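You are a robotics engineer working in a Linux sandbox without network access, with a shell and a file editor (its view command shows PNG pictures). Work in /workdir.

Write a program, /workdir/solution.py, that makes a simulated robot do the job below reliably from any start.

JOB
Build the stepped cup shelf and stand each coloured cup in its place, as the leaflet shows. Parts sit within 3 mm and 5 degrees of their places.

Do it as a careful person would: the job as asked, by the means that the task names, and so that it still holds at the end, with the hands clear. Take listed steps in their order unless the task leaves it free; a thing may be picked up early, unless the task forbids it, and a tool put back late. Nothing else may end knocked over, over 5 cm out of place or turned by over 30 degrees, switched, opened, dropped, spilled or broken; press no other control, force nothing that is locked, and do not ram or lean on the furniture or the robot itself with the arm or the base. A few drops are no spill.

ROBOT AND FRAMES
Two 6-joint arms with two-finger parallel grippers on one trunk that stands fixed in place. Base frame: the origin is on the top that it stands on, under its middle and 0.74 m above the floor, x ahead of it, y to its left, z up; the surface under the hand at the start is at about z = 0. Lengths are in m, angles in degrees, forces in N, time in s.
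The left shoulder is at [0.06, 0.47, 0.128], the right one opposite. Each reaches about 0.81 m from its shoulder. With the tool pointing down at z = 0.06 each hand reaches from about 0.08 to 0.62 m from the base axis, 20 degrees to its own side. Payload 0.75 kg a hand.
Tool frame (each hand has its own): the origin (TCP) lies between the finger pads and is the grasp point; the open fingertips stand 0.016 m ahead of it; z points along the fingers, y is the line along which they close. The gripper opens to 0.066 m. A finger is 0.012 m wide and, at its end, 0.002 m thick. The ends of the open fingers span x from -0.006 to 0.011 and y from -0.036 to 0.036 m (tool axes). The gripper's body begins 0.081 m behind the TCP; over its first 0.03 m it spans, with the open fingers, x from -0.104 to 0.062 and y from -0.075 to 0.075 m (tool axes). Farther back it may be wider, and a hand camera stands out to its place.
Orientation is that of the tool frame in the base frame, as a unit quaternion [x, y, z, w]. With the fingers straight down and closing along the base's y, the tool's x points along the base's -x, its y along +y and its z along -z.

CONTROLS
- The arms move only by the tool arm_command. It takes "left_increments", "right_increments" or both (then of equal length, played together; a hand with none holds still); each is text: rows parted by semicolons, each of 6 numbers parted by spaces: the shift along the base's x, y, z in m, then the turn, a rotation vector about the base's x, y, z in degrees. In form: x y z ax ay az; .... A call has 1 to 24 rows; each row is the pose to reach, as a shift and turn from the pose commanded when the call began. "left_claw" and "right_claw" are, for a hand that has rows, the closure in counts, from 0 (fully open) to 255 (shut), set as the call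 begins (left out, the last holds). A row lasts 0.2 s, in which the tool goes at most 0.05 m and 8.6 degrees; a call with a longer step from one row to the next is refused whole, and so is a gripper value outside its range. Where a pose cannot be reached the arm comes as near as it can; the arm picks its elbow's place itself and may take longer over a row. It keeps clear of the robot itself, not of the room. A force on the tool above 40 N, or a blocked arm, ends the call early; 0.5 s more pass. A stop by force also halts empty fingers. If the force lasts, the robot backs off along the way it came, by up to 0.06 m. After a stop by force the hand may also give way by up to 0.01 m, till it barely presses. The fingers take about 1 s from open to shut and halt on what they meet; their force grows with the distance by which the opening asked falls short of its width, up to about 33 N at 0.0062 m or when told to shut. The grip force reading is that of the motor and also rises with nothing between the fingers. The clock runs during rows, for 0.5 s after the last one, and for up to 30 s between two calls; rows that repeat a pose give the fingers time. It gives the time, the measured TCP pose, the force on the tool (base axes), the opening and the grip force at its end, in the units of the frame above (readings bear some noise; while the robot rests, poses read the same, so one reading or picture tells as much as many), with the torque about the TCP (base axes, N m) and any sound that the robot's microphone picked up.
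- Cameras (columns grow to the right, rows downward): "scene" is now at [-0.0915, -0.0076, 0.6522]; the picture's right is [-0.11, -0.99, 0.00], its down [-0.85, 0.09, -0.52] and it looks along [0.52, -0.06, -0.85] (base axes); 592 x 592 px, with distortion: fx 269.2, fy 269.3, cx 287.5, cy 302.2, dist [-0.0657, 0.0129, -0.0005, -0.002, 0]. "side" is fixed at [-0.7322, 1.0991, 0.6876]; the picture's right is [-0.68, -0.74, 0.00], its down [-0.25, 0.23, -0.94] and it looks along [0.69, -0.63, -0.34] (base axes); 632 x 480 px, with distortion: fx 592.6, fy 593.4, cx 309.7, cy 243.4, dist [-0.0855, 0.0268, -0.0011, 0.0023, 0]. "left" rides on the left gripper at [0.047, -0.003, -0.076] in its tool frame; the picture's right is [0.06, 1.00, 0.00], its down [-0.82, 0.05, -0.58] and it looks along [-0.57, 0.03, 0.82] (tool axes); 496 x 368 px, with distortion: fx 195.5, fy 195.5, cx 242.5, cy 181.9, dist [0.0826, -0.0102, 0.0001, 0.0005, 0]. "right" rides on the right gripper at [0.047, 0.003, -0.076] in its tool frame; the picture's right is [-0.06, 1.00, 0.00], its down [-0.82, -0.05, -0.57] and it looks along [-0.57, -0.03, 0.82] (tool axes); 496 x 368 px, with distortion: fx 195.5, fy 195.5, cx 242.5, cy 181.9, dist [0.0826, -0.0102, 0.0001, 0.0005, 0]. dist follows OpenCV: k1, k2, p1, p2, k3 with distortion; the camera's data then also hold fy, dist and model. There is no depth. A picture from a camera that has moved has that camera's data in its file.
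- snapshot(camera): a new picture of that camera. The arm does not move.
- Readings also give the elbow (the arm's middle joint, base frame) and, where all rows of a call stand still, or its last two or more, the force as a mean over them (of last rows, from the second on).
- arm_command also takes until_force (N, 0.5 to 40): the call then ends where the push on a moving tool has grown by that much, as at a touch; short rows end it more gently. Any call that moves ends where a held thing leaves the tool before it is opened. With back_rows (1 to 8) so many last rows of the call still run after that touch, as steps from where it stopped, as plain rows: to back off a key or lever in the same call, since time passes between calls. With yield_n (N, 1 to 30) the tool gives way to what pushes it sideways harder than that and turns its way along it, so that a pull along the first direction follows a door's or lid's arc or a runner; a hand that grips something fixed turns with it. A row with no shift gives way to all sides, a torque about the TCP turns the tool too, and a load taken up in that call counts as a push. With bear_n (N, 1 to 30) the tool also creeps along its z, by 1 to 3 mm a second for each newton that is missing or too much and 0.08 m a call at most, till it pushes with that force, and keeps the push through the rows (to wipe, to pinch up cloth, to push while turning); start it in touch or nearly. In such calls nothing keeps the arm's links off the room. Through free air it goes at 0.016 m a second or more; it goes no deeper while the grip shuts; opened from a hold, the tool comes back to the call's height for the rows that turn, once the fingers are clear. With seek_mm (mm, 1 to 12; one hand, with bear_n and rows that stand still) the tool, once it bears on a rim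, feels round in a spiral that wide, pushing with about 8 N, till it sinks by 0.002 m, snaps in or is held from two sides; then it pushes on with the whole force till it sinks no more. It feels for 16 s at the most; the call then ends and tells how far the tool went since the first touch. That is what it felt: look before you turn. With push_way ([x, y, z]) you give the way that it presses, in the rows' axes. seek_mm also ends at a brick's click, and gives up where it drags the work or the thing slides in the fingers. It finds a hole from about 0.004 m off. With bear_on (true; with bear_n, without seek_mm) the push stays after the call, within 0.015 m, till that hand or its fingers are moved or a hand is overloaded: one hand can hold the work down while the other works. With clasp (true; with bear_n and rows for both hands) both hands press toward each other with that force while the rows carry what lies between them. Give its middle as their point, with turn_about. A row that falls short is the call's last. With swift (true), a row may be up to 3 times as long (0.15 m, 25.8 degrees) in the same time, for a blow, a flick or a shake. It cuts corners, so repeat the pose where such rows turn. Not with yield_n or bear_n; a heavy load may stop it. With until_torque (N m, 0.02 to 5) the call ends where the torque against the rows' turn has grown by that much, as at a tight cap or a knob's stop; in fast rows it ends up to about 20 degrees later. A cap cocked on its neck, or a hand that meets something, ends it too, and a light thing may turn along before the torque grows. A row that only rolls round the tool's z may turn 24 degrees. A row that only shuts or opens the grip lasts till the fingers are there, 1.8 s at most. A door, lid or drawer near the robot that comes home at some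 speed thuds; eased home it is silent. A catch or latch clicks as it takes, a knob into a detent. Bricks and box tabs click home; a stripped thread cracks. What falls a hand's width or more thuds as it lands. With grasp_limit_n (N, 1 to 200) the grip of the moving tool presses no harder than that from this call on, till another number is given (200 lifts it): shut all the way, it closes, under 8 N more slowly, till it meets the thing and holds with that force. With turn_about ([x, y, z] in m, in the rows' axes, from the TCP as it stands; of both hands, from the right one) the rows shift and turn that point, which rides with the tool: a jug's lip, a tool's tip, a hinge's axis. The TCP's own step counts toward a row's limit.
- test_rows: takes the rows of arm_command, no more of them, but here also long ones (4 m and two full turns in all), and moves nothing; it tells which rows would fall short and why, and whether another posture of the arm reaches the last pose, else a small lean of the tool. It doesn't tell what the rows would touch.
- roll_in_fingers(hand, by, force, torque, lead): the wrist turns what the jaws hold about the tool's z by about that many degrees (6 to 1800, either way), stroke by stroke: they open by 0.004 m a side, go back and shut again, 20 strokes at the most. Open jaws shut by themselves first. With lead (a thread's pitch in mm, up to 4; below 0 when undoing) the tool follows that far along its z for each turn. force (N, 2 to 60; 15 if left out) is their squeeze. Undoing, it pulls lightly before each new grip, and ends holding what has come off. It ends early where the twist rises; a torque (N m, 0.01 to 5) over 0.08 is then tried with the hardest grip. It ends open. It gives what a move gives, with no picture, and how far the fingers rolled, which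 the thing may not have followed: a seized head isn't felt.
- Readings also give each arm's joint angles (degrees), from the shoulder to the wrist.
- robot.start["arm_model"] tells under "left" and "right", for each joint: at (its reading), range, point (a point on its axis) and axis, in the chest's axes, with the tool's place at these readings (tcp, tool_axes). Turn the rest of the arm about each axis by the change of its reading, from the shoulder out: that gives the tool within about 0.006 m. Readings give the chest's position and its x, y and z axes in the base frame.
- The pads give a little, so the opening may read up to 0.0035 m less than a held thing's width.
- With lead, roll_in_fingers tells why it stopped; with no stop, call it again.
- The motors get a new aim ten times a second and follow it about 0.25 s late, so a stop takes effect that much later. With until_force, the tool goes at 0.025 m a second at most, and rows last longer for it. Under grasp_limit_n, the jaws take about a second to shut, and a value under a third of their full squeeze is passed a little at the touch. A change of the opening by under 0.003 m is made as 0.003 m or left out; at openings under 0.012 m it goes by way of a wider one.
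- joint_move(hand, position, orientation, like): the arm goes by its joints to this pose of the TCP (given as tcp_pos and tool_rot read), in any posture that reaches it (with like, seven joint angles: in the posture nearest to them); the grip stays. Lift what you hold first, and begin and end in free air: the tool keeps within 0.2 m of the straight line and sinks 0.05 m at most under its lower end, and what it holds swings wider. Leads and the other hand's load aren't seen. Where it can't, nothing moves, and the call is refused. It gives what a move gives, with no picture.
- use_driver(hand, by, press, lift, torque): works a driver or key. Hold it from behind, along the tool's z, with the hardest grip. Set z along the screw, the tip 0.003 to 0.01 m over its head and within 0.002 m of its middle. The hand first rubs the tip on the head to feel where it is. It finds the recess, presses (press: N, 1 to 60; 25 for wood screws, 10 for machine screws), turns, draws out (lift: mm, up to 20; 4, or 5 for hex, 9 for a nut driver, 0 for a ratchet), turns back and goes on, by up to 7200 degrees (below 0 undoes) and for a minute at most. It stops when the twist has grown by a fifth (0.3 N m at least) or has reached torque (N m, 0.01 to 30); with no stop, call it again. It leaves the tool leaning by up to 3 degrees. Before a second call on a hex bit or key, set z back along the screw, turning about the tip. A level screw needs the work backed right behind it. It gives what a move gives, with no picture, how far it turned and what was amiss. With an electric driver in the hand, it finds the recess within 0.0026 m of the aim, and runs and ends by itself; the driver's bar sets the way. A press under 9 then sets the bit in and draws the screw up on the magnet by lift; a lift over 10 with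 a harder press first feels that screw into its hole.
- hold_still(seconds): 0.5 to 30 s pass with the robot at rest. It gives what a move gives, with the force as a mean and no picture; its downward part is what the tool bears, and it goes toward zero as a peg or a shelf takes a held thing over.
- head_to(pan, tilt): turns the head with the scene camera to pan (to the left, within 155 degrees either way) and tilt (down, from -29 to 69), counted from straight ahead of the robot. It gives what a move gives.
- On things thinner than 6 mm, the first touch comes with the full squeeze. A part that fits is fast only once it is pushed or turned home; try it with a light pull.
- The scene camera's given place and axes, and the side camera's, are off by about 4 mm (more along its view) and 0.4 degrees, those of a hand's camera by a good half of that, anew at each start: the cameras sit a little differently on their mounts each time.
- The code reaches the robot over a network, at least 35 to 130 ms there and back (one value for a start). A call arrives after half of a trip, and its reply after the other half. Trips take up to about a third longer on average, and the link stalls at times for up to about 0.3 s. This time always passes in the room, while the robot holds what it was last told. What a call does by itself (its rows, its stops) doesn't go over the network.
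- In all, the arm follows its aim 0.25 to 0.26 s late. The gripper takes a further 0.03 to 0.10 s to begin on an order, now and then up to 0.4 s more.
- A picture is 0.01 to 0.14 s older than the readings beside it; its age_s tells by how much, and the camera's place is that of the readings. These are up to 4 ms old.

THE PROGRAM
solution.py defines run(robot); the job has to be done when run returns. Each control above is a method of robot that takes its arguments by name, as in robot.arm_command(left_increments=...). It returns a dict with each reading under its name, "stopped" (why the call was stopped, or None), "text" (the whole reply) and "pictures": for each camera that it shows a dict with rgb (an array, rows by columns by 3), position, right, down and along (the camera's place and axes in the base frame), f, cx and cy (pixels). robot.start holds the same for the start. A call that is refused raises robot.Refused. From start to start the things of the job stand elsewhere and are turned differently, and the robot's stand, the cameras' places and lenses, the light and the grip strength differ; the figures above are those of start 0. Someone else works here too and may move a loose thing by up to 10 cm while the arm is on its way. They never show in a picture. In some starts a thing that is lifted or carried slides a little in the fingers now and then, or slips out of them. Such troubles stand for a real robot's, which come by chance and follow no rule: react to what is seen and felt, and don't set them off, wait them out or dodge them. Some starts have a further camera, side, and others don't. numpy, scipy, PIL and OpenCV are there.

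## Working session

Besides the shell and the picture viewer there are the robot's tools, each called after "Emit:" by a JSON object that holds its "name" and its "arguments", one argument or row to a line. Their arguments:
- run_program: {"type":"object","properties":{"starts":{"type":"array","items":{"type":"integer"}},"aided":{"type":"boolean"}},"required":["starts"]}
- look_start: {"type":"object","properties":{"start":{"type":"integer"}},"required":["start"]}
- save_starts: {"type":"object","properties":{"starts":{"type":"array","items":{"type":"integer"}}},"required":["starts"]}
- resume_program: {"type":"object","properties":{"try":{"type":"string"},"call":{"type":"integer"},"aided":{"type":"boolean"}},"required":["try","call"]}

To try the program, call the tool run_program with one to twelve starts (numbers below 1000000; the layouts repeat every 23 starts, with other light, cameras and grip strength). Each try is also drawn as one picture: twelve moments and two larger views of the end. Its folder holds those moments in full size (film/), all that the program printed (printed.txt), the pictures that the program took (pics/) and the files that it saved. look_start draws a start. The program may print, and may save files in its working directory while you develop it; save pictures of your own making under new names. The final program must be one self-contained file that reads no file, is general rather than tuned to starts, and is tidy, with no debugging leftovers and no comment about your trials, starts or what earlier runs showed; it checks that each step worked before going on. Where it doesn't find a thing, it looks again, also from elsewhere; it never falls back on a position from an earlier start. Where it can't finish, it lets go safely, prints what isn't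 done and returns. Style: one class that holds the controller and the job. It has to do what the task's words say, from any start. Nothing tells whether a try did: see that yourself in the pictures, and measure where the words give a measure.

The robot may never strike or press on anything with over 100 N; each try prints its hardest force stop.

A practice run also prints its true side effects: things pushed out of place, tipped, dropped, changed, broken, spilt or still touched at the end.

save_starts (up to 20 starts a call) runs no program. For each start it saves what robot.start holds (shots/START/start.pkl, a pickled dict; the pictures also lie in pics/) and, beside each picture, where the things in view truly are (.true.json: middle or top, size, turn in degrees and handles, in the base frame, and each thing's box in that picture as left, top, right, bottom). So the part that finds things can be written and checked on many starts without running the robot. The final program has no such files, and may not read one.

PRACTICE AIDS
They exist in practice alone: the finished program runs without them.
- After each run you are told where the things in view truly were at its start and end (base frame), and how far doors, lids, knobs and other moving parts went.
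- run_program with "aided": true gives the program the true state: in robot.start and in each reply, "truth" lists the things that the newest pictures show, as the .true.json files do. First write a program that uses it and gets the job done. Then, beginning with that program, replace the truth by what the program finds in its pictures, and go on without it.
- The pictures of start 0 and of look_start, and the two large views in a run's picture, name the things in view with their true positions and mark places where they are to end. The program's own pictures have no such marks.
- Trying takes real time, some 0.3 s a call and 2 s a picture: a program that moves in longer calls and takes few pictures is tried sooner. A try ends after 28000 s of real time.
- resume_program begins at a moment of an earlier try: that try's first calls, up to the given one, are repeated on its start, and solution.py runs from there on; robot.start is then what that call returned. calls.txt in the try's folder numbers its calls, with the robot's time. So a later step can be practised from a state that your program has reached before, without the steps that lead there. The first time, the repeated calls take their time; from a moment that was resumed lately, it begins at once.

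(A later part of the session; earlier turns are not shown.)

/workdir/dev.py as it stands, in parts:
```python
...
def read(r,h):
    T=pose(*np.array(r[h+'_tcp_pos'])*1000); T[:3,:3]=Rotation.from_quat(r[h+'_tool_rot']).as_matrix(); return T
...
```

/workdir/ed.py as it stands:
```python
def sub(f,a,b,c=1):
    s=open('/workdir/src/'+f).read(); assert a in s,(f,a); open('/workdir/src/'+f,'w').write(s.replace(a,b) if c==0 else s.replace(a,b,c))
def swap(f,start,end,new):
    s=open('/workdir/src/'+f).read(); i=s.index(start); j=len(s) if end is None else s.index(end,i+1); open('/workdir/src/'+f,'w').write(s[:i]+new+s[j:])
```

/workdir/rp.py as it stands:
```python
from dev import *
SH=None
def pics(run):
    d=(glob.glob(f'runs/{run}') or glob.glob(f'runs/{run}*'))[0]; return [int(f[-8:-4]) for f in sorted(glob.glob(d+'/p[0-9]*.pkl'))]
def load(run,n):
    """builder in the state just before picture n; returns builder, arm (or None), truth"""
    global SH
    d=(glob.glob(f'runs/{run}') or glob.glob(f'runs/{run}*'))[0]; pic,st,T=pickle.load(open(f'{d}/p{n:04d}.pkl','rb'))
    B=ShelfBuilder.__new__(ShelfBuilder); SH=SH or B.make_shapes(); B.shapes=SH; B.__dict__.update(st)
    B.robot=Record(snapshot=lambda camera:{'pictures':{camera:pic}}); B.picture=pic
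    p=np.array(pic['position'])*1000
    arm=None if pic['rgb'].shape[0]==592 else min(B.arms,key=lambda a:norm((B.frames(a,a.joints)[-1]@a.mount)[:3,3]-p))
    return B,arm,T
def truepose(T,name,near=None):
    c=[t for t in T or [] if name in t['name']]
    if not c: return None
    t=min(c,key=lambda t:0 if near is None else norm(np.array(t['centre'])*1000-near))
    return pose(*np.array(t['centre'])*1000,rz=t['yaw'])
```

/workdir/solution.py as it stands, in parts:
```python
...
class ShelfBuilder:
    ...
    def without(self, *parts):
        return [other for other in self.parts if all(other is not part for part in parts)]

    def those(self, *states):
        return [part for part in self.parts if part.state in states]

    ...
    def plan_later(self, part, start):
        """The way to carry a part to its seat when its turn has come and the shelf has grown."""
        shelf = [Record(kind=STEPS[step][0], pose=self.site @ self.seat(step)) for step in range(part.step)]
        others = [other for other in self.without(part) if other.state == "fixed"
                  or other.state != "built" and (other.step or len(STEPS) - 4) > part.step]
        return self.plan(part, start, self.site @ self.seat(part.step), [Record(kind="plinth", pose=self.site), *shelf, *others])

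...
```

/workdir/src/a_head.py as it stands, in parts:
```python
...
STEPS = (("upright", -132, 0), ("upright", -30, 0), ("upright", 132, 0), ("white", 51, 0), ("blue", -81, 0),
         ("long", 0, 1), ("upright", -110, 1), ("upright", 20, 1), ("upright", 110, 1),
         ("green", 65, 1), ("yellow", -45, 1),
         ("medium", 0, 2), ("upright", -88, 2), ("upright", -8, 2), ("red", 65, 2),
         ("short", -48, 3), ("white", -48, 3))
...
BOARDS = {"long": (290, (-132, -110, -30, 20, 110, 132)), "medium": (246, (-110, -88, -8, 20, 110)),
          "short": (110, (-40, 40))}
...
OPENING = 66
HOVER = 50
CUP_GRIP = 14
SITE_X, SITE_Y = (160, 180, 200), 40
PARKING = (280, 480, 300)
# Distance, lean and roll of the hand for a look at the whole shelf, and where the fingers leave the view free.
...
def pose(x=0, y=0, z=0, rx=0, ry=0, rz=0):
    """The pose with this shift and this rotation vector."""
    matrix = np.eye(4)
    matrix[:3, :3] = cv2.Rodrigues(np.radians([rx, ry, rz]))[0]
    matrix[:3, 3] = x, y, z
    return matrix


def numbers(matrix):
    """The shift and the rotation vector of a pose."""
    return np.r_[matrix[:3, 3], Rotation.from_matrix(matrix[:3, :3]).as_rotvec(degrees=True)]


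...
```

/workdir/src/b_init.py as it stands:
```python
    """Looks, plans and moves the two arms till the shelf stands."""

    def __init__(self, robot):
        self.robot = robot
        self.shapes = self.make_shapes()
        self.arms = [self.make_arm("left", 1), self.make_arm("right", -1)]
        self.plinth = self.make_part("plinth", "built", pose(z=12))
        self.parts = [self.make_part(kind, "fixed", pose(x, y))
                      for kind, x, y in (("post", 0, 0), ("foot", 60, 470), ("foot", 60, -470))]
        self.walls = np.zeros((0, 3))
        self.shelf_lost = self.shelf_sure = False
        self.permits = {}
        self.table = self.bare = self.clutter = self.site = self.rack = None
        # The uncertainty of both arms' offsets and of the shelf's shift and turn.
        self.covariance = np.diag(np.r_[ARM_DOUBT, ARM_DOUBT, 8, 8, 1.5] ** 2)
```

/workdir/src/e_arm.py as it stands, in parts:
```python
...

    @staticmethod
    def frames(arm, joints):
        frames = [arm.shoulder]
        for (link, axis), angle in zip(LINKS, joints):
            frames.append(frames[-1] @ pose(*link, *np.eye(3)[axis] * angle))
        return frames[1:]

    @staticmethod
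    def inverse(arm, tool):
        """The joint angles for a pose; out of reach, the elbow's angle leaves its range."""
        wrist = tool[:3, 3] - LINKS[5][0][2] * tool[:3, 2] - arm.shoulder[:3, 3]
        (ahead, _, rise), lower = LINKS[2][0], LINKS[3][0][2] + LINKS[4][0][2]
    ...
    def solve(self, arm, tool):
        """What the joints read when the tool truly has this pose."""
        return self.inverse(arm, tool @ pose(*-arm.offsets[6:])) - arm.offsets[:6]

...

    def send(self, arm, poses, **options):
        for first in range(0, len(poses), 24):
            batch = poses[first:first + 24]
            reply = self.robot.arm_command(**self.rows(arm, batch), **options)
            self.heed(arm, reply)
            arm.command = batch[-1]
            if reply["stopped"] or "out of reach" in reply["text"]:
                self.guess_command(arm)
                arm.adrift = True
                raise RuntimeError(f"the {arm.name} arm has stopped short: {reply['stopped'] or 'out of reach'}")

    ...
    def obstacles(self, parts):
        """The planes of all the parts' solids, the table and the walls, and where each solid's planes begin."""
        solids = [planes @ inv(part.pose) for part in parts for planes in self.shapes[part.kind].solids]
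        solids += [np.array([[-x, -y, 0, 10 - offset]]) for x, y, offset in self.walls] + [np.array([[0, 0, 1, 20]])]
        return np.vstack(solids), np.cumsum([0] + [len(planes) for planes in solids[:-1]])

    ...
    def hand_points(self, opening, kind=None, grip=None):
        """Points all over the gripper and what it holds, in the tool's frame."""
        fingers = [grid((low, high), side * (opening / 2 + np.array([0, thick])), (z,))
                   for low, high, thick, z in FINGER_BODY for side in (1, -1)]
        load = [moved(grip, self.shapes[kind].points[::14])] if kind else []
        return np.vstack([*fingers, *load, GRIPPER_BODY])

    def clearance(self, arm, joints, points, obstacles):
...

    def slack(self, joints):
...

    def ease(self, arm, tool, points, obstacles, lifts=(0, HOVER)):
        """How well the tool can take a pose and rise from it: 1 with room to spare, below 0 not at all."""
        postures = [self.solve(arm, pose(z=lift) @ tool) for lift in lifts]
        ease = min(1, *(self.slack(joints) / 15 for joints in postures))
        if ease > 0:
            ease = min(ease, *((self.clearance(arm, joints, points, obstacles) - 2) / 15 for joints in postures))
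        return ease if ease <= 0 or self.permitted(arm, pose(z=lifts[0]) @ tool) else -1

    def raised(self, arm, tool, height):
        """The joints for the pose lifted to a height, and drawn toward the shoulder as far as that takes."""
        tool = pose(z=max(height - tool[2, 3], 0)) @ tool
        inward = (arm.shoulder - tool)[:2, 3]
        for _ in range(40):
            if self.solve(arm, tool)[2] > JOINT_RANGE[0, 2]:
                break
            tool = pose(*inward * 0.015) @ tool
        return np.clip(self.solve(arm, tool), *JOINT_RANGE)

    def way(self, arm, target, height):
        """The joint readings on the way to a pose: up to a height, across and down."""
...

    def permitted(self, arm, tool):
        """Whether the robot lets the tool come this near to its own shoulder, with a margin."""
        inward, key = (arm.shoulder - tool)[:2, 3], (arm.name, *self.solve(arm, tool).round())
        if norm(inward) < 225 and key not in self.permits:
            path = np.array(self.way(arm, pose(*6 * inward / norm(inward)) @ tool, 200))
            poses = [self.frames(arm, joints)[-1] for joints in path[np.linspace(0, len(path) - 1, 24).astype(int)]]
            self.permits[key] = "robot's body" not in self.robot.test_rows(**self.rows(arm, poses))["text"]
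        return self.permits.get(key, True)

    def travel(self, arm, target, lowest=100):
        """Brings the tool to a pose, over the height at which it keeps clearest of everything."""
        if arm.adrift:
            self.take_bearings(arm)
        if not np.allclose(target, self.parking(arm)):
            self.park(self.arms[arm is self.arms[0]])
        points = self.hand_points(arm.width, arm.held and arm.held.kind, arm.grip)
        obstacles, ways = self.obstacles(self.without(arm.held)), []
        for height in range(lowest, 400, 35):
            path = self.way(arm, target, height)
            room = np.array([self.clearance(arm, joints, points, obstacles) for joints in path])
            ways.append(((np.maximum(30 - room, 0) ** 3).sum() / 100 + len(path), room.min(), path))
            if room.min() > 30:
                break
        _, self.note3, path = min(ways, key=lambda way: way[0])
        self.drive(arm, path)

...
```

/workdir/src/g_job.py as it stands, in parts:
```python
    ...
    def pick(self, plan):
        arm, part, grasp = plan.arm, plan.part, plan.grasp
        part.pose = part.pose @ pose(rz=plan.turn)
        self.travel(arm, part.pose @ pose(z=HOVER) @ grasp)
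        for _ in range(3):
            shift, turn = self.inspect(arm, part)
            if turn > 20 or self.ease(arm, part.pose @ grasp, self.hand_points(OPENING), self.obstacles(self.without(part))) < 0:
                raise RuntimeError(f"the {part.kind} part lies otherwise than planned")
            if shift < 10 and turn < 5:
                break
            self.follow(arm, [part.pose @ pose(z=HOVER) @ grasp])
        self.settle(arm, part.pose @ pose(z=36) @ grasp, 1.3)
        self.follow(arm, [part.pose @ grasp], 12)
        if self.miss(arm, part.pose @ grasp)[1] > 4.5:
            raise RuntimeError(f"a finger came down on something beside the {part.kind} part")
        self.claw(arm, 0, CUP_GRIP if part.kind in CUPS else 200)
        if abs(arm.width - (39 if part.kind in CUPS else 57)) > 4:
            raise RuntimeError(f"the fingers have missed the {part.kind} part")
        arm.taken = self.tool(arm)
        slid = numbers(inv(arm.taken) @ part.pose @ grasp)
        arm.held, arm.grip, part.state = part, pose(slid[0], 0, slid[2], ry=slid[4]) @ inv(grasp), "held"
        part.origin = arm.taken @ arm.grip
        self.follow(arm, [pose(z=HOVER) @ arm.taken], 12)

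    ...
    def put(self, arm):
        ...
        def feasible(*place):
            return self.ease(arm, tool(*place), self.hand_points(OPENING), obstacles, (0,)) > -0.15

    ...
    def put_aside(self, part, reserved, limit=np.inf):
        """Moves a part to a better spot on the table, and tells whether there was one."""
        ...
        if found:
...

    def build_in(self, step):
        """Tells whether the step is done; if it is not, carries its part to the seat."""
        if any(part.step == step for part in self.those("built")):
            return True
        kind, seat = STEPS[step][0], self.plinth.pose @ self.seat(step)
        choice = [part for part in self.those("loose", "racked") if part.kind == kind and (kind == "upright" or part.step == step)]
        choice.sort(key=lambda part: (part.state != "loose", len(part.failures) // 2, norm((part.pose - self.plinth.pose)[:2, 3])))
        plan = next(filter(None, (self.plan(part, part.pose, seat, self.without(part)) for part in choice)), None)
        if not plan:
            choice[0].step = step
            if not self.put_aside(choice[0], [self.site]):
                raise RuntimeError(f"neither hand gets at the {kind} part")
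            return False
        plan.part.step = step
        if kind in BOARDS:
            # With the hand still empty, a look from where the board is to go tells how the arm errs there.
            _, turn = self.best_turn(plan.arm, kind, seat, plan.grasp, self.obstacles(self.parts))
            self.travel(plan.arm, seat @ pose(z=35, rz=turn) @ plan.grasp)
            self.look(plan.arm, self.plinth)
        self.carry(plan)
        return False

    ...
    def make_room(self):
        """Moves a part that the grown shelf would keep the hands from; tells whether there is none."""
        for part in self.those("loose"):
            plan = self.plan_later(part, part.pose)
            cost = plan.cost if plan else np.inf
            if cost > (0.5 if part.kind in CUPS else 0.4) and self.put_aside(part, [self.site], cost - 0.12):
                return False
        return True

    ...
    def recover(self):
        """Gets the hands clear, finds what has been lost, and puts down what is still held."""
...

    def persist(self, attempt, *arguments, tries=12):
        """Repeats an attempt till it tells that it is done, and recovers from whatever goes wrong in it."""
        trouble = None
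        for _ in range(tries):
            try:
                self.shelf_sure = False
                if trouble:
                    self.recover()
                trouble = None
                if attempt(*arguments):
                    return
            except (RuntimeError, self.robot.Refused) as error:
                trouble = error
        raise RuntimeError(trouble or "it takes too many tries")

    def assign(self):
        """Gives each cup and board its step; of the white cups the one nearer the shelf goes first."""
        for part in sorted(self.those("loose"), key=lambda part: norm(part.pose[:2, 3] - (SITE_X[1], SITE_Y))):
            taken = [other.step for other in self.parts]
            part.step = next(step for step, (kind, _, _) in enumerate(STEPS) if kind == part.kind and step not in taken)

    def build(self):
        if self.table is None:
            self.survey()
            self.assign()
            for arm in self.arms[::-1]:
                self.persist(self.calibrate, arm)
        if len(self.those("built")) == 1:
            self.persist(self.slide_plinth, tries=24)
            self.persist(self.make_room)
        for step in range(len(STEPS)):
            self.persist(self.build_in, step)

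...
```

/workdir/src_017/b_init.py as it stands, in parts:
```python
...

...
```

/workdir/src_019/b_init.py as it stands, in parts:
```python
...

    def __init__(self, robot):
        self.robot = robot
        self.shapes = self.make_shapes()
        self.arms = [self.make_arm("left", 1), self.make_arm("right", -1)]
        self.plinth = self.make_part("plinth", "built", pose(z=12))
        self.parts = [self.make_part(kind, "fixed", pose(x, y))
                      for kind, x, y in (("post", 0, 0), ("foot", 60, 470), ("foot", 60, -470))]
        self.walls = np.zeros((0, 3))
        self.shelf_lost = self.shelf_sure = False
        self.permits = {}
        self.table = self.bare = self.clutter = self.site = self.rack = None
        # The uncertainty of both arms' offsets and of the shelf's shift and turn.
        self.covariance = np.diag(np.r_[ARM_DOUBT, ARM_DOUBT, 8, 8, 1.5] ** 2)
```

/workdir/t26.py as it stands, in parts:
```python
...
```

View /workdir/runs/021_start17/film.png

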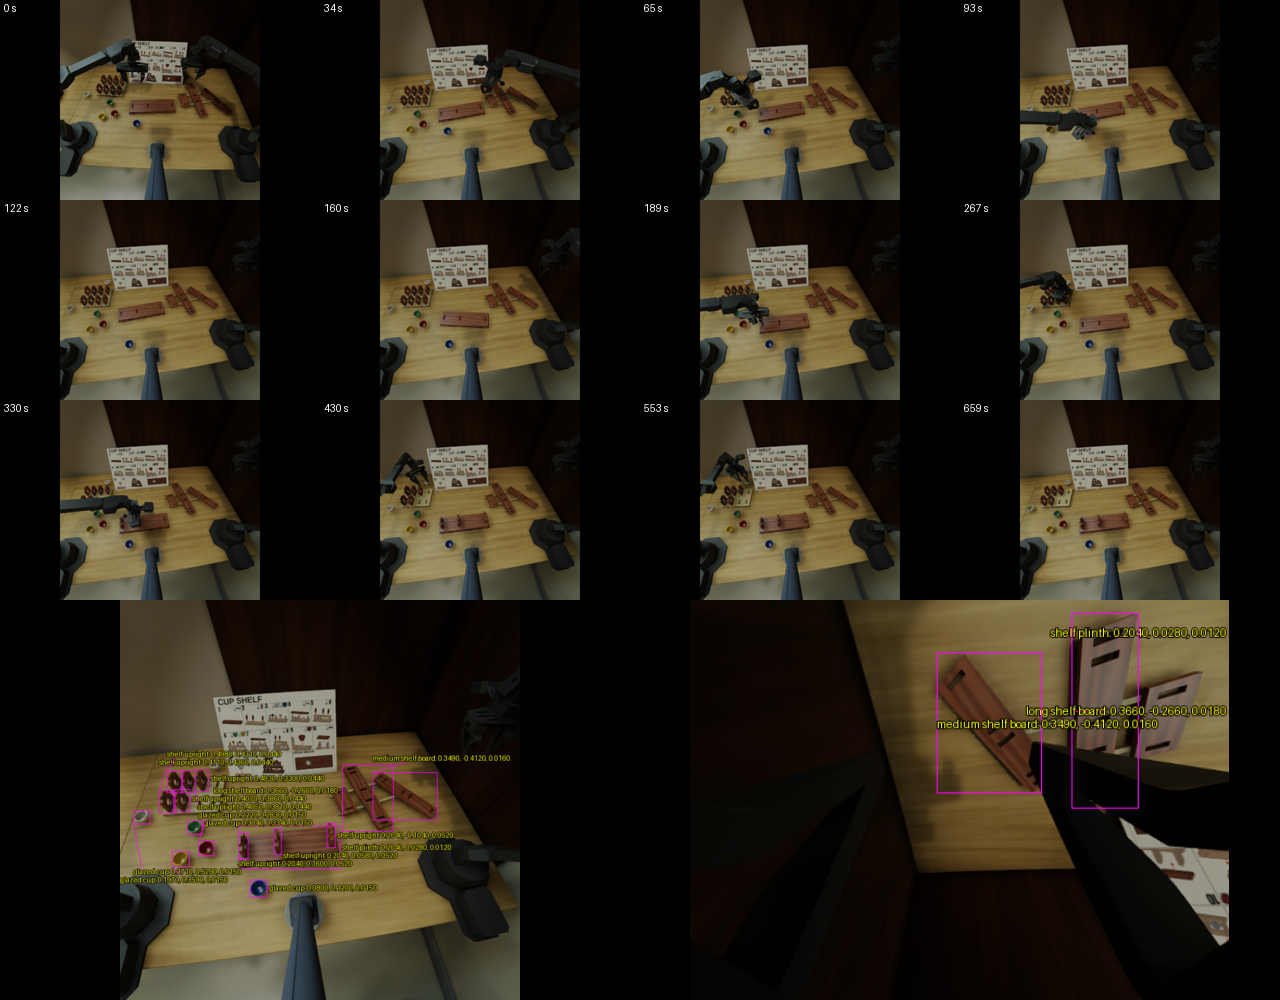

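```bash
cd /workdir; cat > e1.py <<'E'
from ed import *
sub('a_head.py','CUP_GRIP = 14\n','CUP_GRIP = 14\nTIGHT = -0.15\n')
swap('e_arm.py','    @staticmethod\n    def rows(','    def send(','''    @staticmethod
    def rows(arm, poses):
        """The argument that commands the poses, one to a row; a turn may grow beyond half a circle."""
        rows, before = [], np.zeros(3)
        for aim in poses:
            turn = numbers(aim @ inv(arm.command))[3:]
            before = turn * (1 - 360 / norm(turn)) if norm(turn - before) > 200 else turn
            rows.append(" ".join(f"{number:.5f}" for number in (*(aim - arm.command)[:3, 3] / 1000, *before)))
        return {arm.name + "_increments": "; ".join(rows)}

''')
swap('e_arm.py','    def ease(','    def raised(','''    def ease(self, arm, tool, points, obstacles, lifts=(0, HOVER)):
        """How well the tool can take a pose and rise from it: 1 with room to spare, 0 with none, below TIGHT not at all."""
        postures = [self.solve(arm, pose(z=lift) @ tool) for lift in lifts]
        ease = min(1, *(self.slack(joints) / 15 for joints in postures))
        if ease > TIGHT:
            ease = min(ease, *((self.clearance(arm, joints, points, obstacles) - 2) / 15 for joints in postures))
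        if ease > TIGHT and not self.permitted(arm, tool, 7):
            return min(ease, 0) if self.permitted(arm, tool, 1) else -1
        return ease

''')
swap('e_arm.py','    def permitted(','    def travel(','''    def permitted(self, arm, tool, margin):
        """Whether the robot lets the tool come this near to its own shoulder, and nearer by the margin."""
        inward, key = (arm.shoulder - tool)[:2, 3], (arm.name, margin, *self.solve(arm, tool).round())
        if norm(inward) < 225 and key not in self.permits:
            path = np.array(self.way(arm, pose(*margin * inward / norm(inward)) @ tool, 200))
            poses = [self.frames(arm, joints)[-1] for joints in path[np.linspace(0, len(path) - 1, 24).astype(int)]]
            answer = self.robot.test_rows(**self.rows(arm, poses))["text"]
            self.permits[key] = "robot's body" not in answer and "no clear posture" not in answer
        return self.permits.get(key, True)

''')
sub('g_job.py','''            if turn > 20 or self.ease(arm, part.pose @ grasp, self.hand_points(OPENING), self.obstacles(self.without(part))) < 0:
''','''            obstacles = self.obstacles(self.without(part))
            if turn > 20 or self.ease(arm, part.pose @ grasp, self.hand_points(OPENING), obstacles) < TIGHT:
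''')
sub('g_job.py','obstacles, (0,)) > -0.15','obstacles, (0,)) > TIGHT')
swap('g_job.py','    def build_in(','        if kind in BOARDS:\n            # With the hand','''    def choose(self, step):
        """The way to do a step, with whichever of the like parts is easy to get at; failing that, room is made."""
        kind, seat, best = STEPS[step][0], self.plinth.pose @ self.seat(step), None
        choice = [part for part in self.those("loose", "racked") if part.kind == kind]
        choice = [part for part in choice if norm((part.pose - seat)[:3, 3]) < 40] or choice
        choice.sort(key=lambda part: (part.state != "loose", len(part.failures) // 2, part.step != step,
                                      norm((part.pose - self.plinth.pose)[:2, 3])))
        for plan in filter(None, (self.plan(part, part.pose, seat, self.without(part)) for part in choice)):
            best = min(best or plan, plan, key=lambda plan: plan.cost)
            if plan.cost < 0.6:
                break
        if best:
            for part in choice:
                part.step = best.part.step if part.step == step else part.step
            best.part.step = step
            return best
        apart = [(norm((part.pose - choice[0].pose)[:2, 3]), part) for part in self.those("loose") if part.kind != "upright"]
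        apart.sort(key=lambda entry: entry[0])
        if not any(self.put_aside(part, [self.site]) for distance, part in apart[:3] if distance < 170):
            raise RuntimeError(f"neither hand gets at the {kind} part")

    def build_in(self, step):
        """Tells whether the step is done; if it is not, carries its part to the seat."""
        if any(part.step == step for part in self.those("built")):
            return True
        plan = self.choose(step)
        if not plan:
            return False
        kind, seat = plan.part.kind, self.plinth.pose @ self.seat(step)
''')
sub('g_job.py','''        for part in self.those("loose"):
            plan = self.plan_later(part, part.pose)
''','''        for part in (part for part in self.those("loose") if part.kind != "upright"):
            plan = self.plan_later(part, part.pose)
''')
sub('g_job.py','''            self.persist(self.make_room)
        for step in range(len(STEPS)):
''','''        for step, (kind, _, _) in enumerate(STEPS):
            if step == 0 or kind in ("long", "medium"):
                self.persist(self.make_room)
''')
E
python3 e1.py && python3 mk.py && python3 -c "import ast;ast.parse(open('solution.py').read())" && grep -n "def build(" -A16 src/g_job.py
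```

```text
329:    def build(self):
330-        if self.table is None:
331-            self.survey()
332-            self.assign()
333-            for arm in self.arms[::-1]:
334-                self.persist(self.calibrate, arm)
335-        if len(self.those("built")) == 1:
336-            self.persist(self.slide_plinth, tries=24)
337-        for step, (kind, _, _) in enumerate(STEPS):
338-            if step == 0 or kind in ("long", "medium"):
339-                self.persist(self.make_room)
340-            self.persist(self.build_in, step)
341-
342-    def work(self):
343-        """Does as much of the job as can be done, takes the hands clear, and tells what is left."""
344-        try:
345-            self.build()
```

```bash
cd /workdir; cat > e1.py <<'E'
from ed import *
sub('g_job.py','''tells whether there is none."""
''','''tells whether there is none."""
        self.site = self.plinth.pose
''')
swap('g_job.py','    def persist(','    def assign(','''    def persist(self, attempt, *arguments, tries=12):
        """Repeats an attempt till it tells that it is done, and recovers from whatever goes wrong in it."""
        for _ in range(tries):
            try:
                self.shelf_sure = False
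                if self.trouble:
                    self.recover()
                self.trouble = None
                if attempt(*arguments):
                    return
            except (RuntimeError, self.robot.Refused) as error:
                self.trouble = error
        raise RuntimeError(self.trouble or "it takes too many tries")

''')
sub('g_job.py','''                self.persist(self.make_room)
''','''                with suppress(RuntimeError):
                    self.persist(self.make_room, tries=8)
''')
sub('b_init.py','self.site = self.rack = None','self.site = self.rack = self.trouble = None')
E
python3 e1.py && python3 mk.py && python3 -c "import ast;ast.parse(open('solution.py').read())"
```

```text
(no output)
```

Emit:
{"name": "run_program", "arguments": {
  "starts": [1,17,19],
  "aided": true
}}

```text
start 1: the program ran to its end; ended at 1260 s after 684 calls; force stops 0; side effects: none; picture: runs/025_start1/film.png
truly, at the start (base frame, m): shelf plinth middle [0.32, -0.027, 0.012], turned -92.0 degrees; shelf upright middle [0.395, 0.34, 0.044], turned -87.0 degrees; shelf upright middle [0.397, 0.29, 0.044], turned -87.0 degrees; shelf upright middle [0.4, 0.24, 0.044], turned -87.0 degrees; glazed cup middle [0.604, 0.291, 0.015], turned 127.0 degrees; glazed cup middle [0.171, 0.091, 0.015], turned -159.0 degrees; long shelf board middle [0.158, -0.131, 0.006], turned -95.0 degrees; shelf upright middle [0.403, 0.19, 0.044], turned -87.0 degrees; shelf upright middle [0.482, 0.345, 0.044], turned -87.0 degrees; shelf upright middle [0.485, 0.295, 0.044], turned -87.0 degrees; glazed cup middle [0.268, 0.414, 0.015], turned 25.0 degrees; glazed cup middle [0.451, 0.027, 0.015], turned 59.0 degrees; medium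 shelf board middle [0.219, -0.43, 0.006], turned -93.0 degrees; shelf upright middle [0.488, 0.245, 0.044], turned -87.0 degrees; shelf upright middle [0.491, 0.195, 0.044], turned -87.0 degrees; glazed cup middle [0.22, 0.233, 0.015], turned 131.0 degrees
truly, at the end (base frame, m): shelf plinth middle [0.204, 0.03, 0.012], turned -90.0 degrees; shelf upright middle [0.204, -0.081, 0.12], turned -90.0 degrees; shelf upright middle [0.204, -0.102, 0.052], turned 90.0 degrees; shelf upright middle [0.205, 0.06, 0.052], turned 90.0 degrees; glazed cup middle [0.205, 0.112, 0.039], turned 67.0 degrees; glazed cup middle [0.205, -0.021, 0.039], turned 170.0 degrees; long shelf board middle [0.205, 0.03, 0.086], turned -90.0 degrees; shelf upright middle [0.205, 0.162, 0.052], turned -90.0 degrees; shelf upright middle [0.205, 0.037, 0.188], turned -90.0 degrees; shelf upright middle [0.206, 0.117, 0.188], turned -90.0 degrees; glazed cup middle [0.205, 0.075, 0.107], turned -36.0 degrees; glazed cup middle [0.204, -0.035, 0.107], turned 147.0 degrees; medium shelf board middle [0.205, 0.029, 0.154], turned -90.0 degrees; shelf upright middle [0.205, 0.009, 0.12], turned -90.0 degrees; shelf upright middle [0.205, 0.139, 0.12], turned -90.0 degrees; glazed cup middle [0.205, -0.034, 0.175], turned -156.0 degrees
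The shelf is built and the cups stand in their places.
worst cup 1.8 wood 1.7 tilt 0 built 17
calls 684 t 1259.6

start 17: the program ran to its end; ended at 1260 s after 613 calls; force stops 0; side effects: none; picture: runs/025_start17/film.png
truly, at the start (base frame, m): shelf plinth middle [0.292, 0.042, 0.012], turned -86.0 degrees; shelf upright middle [0.411, 0.436, 0.044], turned -94.0 degrees; shelf upright middle [0.408, 0.386, 0.044], turned -94.0 degrees; shelf upright middle [0.405, 0.336, 0.044], turned -94.0 degrees; glazed cup middle [0.158, 0.131, 0.015], turned -165.0 degrees; glazed cup middle [0.371, 0.529, 0.015], turned -140.0 degrees; long shelf board middle [0.366, -0.266, 0.018], turned 12.0 degrees; shelf upright middle [0.402, 0.286, 0.044], turned -94.0 degrees; shelf upright middle [0.499, 0.43, 0.044], turned -94.0 degrees; shelf upright middle [0.496, 0.381, 0.044], turned -94.0 degrees; glazed cup middle [0.197, 0.359, 0.015], turned -169.0 degrees; glazed cup middle [0.304, 0.334, 0.015], turned 31.0 degrees; medium shelf board middle [0.349, -0.412, 0.016], turned -139.0 degrees; shelf upright middle [0.493, 0.331, 0.044], turned -94.0 degrees; shelf upright middle [0.489, 0.281, 0.044], turned -94.0 degrees; glazed cup middle [0.222, 0.283, 0.015], turned 31.0 degrees
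truly, at the end (base frame, m): shelf plinth middle [0.204, 0.028, 0.012], turned -90.0 degrees; shelf upright middle [0.205, 0.116, 0.188], turned -90.0 degrees; shelf upright middle [0.205, 0.138, 0.12], turned -90.0 degrees; shelf upright middle [0.205, 0.058, 0.052], turned 90.0 degrees; glazed cup middle [0.204, 0.109, 0.039], turned -166.0 degrees; glazed cup middle [0.205, -0.023, 0.039], turned 131.0 degrees; long shelf board middle [0.205, 0.028, 0.086], turned -90.0 degrees; shelf upright middle [0.204, 0.16, 0.052], turned -90.0 degrees; shelf upright middle [0.205, 0.036, 0.188], turned 90.0 degrees; shelf upright middle [0.205, -0.082, 0.12], turned -90.0 degrees; glazed cup middle [0.205, 0.073, 0.107], turned 163.0 degrees; glazed cup middle [0.205, -0.037, 0.107], turned 34.0 degrees; medium shelf board middle [0.205, 0.028, 0.154], turned -90.0 degrees; shelf upright middle [0.205, 0.008, 0.12], turned -90.0 degrees; shelf upright middle [0.205, -0.104, 0.052], turned -90.0 degrees; glazed cup middle [0.205, -0.038, 0.175], turned -88.0 degrees
[96] make_ white part lies otherwise than planned
The shelf is built and the cups stand in their places.
worst cup 1.4 wood 1.0 tilt 0 built 17
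calls 613 t 1260.3

start 19: the program ran to its end; ended at 1176 s after 721 calls; force stops 0; side effects: none; picture: runs/025_start19/film.png
truly, at the start (base frame, m): shelf plinth middle [0.33, -0.02, 0.012], turned 180.0 degrees; shelf upright middle [0.366, 0.435, 0.044], turned -91.0 degrees; shelf upright middle [0.365, 0.385, 0.044], turned -91.0 degrees; shelf upright middle [0.364, 0.335, 0.044], turned -91.0 degrees; glazed cup middle [0.624, 0.342, 0.015], turned -134.0 degrees; glazed cup middle [0.329, 0.544, 0.015], turned 66.0 degrees; long shelf board middle [0.251, -0.25, 0.018], turned 5.0 degrees; shelf upright middle [0.363, 0.285, 0.044], turned -91.0 degrees; shelf upright middle [0.454, 0.433, 0.044], turned -91.0 degrees; shelf upright middle [0.453, 0.383, 0.044], turned -91.0 degrees; glazed cup middle [0.421, 0.106, 0.015], turned 48.0 degrees; glazed cup middle [0.253, 0.093, 0.015], turned -39.0 degrees; medium shelf board middle [0.51, -0.409, 0.006], turned 180.0 degrees; shelf upright middle [0.452, 0.333, 0.044], turned -91.0 degrees; shelf upright middle [0.451, 0.283, 0.044], turned -91.0 degrees; glazed cup middle [0.216, 0.353, 0.015], turned 180.0 degrees
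truly, at the end (base frame, m): shelf plinth middle [0.206, 0.054, 0.012], turned 90.0 degrees; shelf upright middle [0.206, -0.035, 0.188], turned -90.0 degrees; shelf upright middle [0.206, -0.057, 0.12], turned 90.0 degrees; shelf upright middle [0.206, 0.024, 0.052], turned 90.0 degrees; glazed cup middle [0.205, -0.026, 0.039], turned 166.0 degrees; glazed cup middle [0.206, 0.006, 0.243], turned 20.0 degrees; long shelf board middle [0.206, 0.054, 0.086], turned 90.0 degrees; shelf upright middle [0.205, -0.078, 0.052], turned 90.0 degrees; shelf upright middle [0.206, 0.045, 0.188], turned 90.0 degrees; shelf upright middle [0.207, 0.164, 0.12], turned 90.0 degrees; glazed cup middle [0.206, 0.008, 0.107], turned 23.0 degrees; glazed cup middle [0.207, 0.12, 0.107], turned -39.0 degrees; medium shelf board middle [0.206, 0.053, 0.154], turned 90.0 degrees; shelf upright middle [0.207, 0.074, 0.12], turned 90.0 degrees; shelf upright middle [0.207, 0.186, 0.052], turned 90.0 degrees; glazed cup middle [0.206, 0.119, 0.175], turned 150.0 degrees
The shelf is built and the cups stand in their places.
worst cup 1.2 wood 1.2 tilt 0 built 17
calls 721 t 1176.4
```

View /workdir/runs/025_start19/film.png

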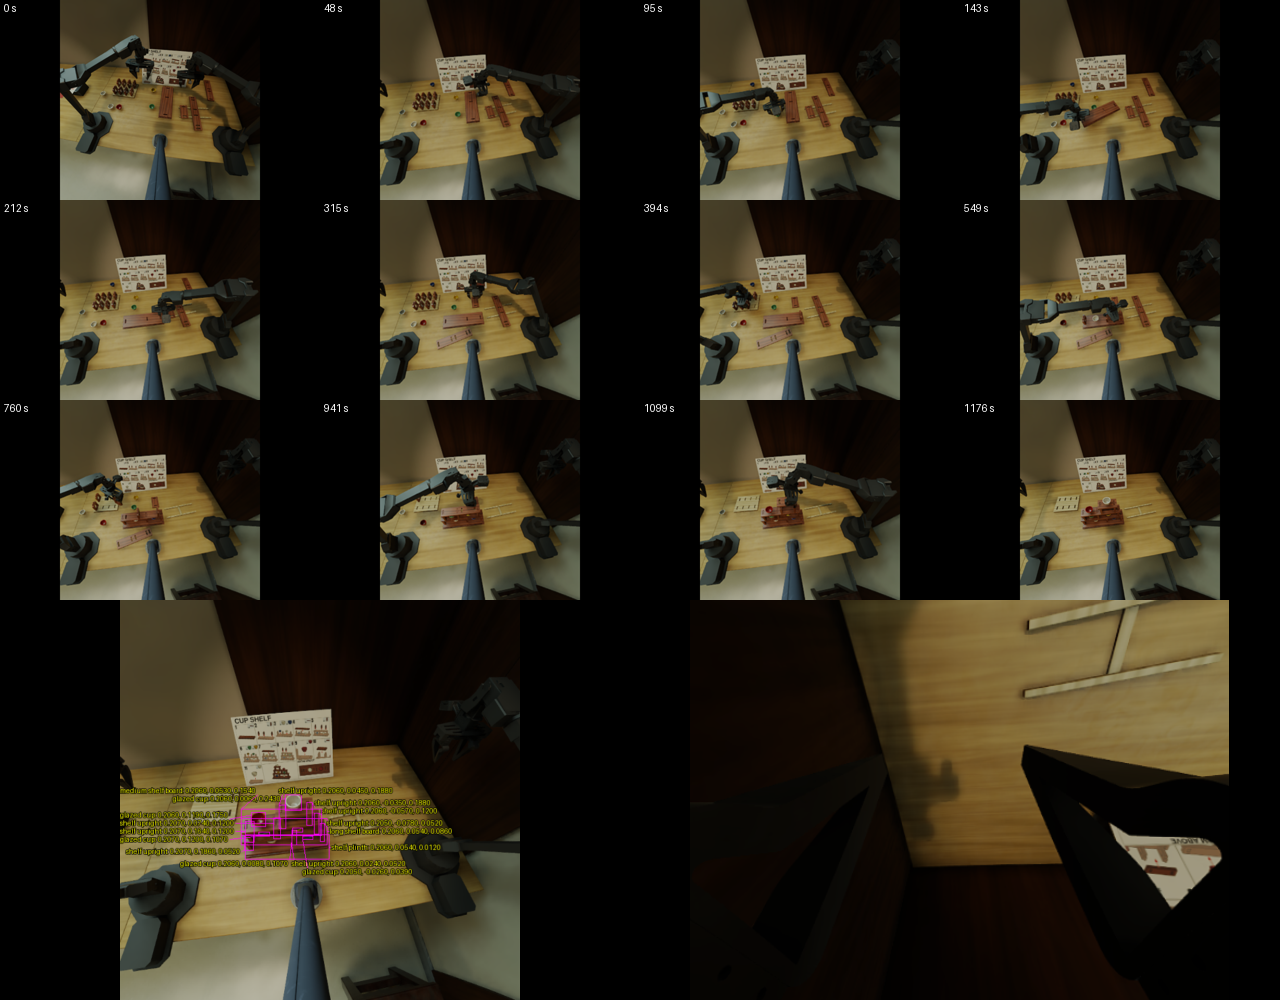

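```bash
cd /workdir; cp -r src src_025; export OMP_NUM_THREADS=1 OPENBLAS_NUM_THREADS=1; python3 t26.py 025; python3 t29.py 025; for s in 1 17 19; do grep -E "PUT .* \[|TAKE" runs/025_start$s/log.txt | cut -c1-80; echo; done
```

```text
025_start1
025_start17 upright@269x2 upright@484x3
025_start19
upright [(1, 22), (2, 1), (3, 1)]
cup [(1, 19)]
long [(1, 3)]
medium [(1, 3)]
short [(1, 3)]
start1 wR 0.3,0.2/-0.0,1.6 | bL -0.8,-0.2/-1.0,0.3 | gL -0.8,-0.4/-0.0,0.4 | yL -0.2,0.3/-0.0,0.8 | rL -1.1,-0.3/-1.0,1.7
start17 wL -0.2,1.0/0.0,0.0 | bL -0.1,0.4/0.0,1.5 | gL -0.6,0.0/0.0,-0.6 | yL! -3.2,0.6/-3.0,2.2 | yL 0.1,-0.0/0.0,1.1 | rL 0.4,-0.1/1.0,-0.1
start19 bL 1.3,0.3/1.0,0.3 | gL 1.0,-0.5/1.0,-0.6 | yL -0.7,0.4/-1.0,-0.3 | rL 0.4,0.7/-0.0,0.4 | wL 0.0,-0.0/0.0,-0.4
16 est mean [-0.3  0.2] sd [1.0 0.4] true mean [-0.2  0.5] sd [0.9 0.8] true-est [0.1 0.4] [0.3 0.9]
[35 109] PUT long [ 120. -180.    6.]
[53 156] PUT white [ 80.  100.   15.1]
[192 275] PUT medium [340. -60.   6.]
[349 571] PUT red [260.  260.   15.1]
[363 603] PUT green [440.   80.   15.1]

[33 102] PUT blue [ 80.  120.   15.1]
[428 874] PUT white [440.  180.   15.1]

[33 101] PUT green [320.  120.   15.1]
[95 242] PUT medium [ 80. 120.   6.]
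[113 290] PUT short [360. -60.   6.]
```

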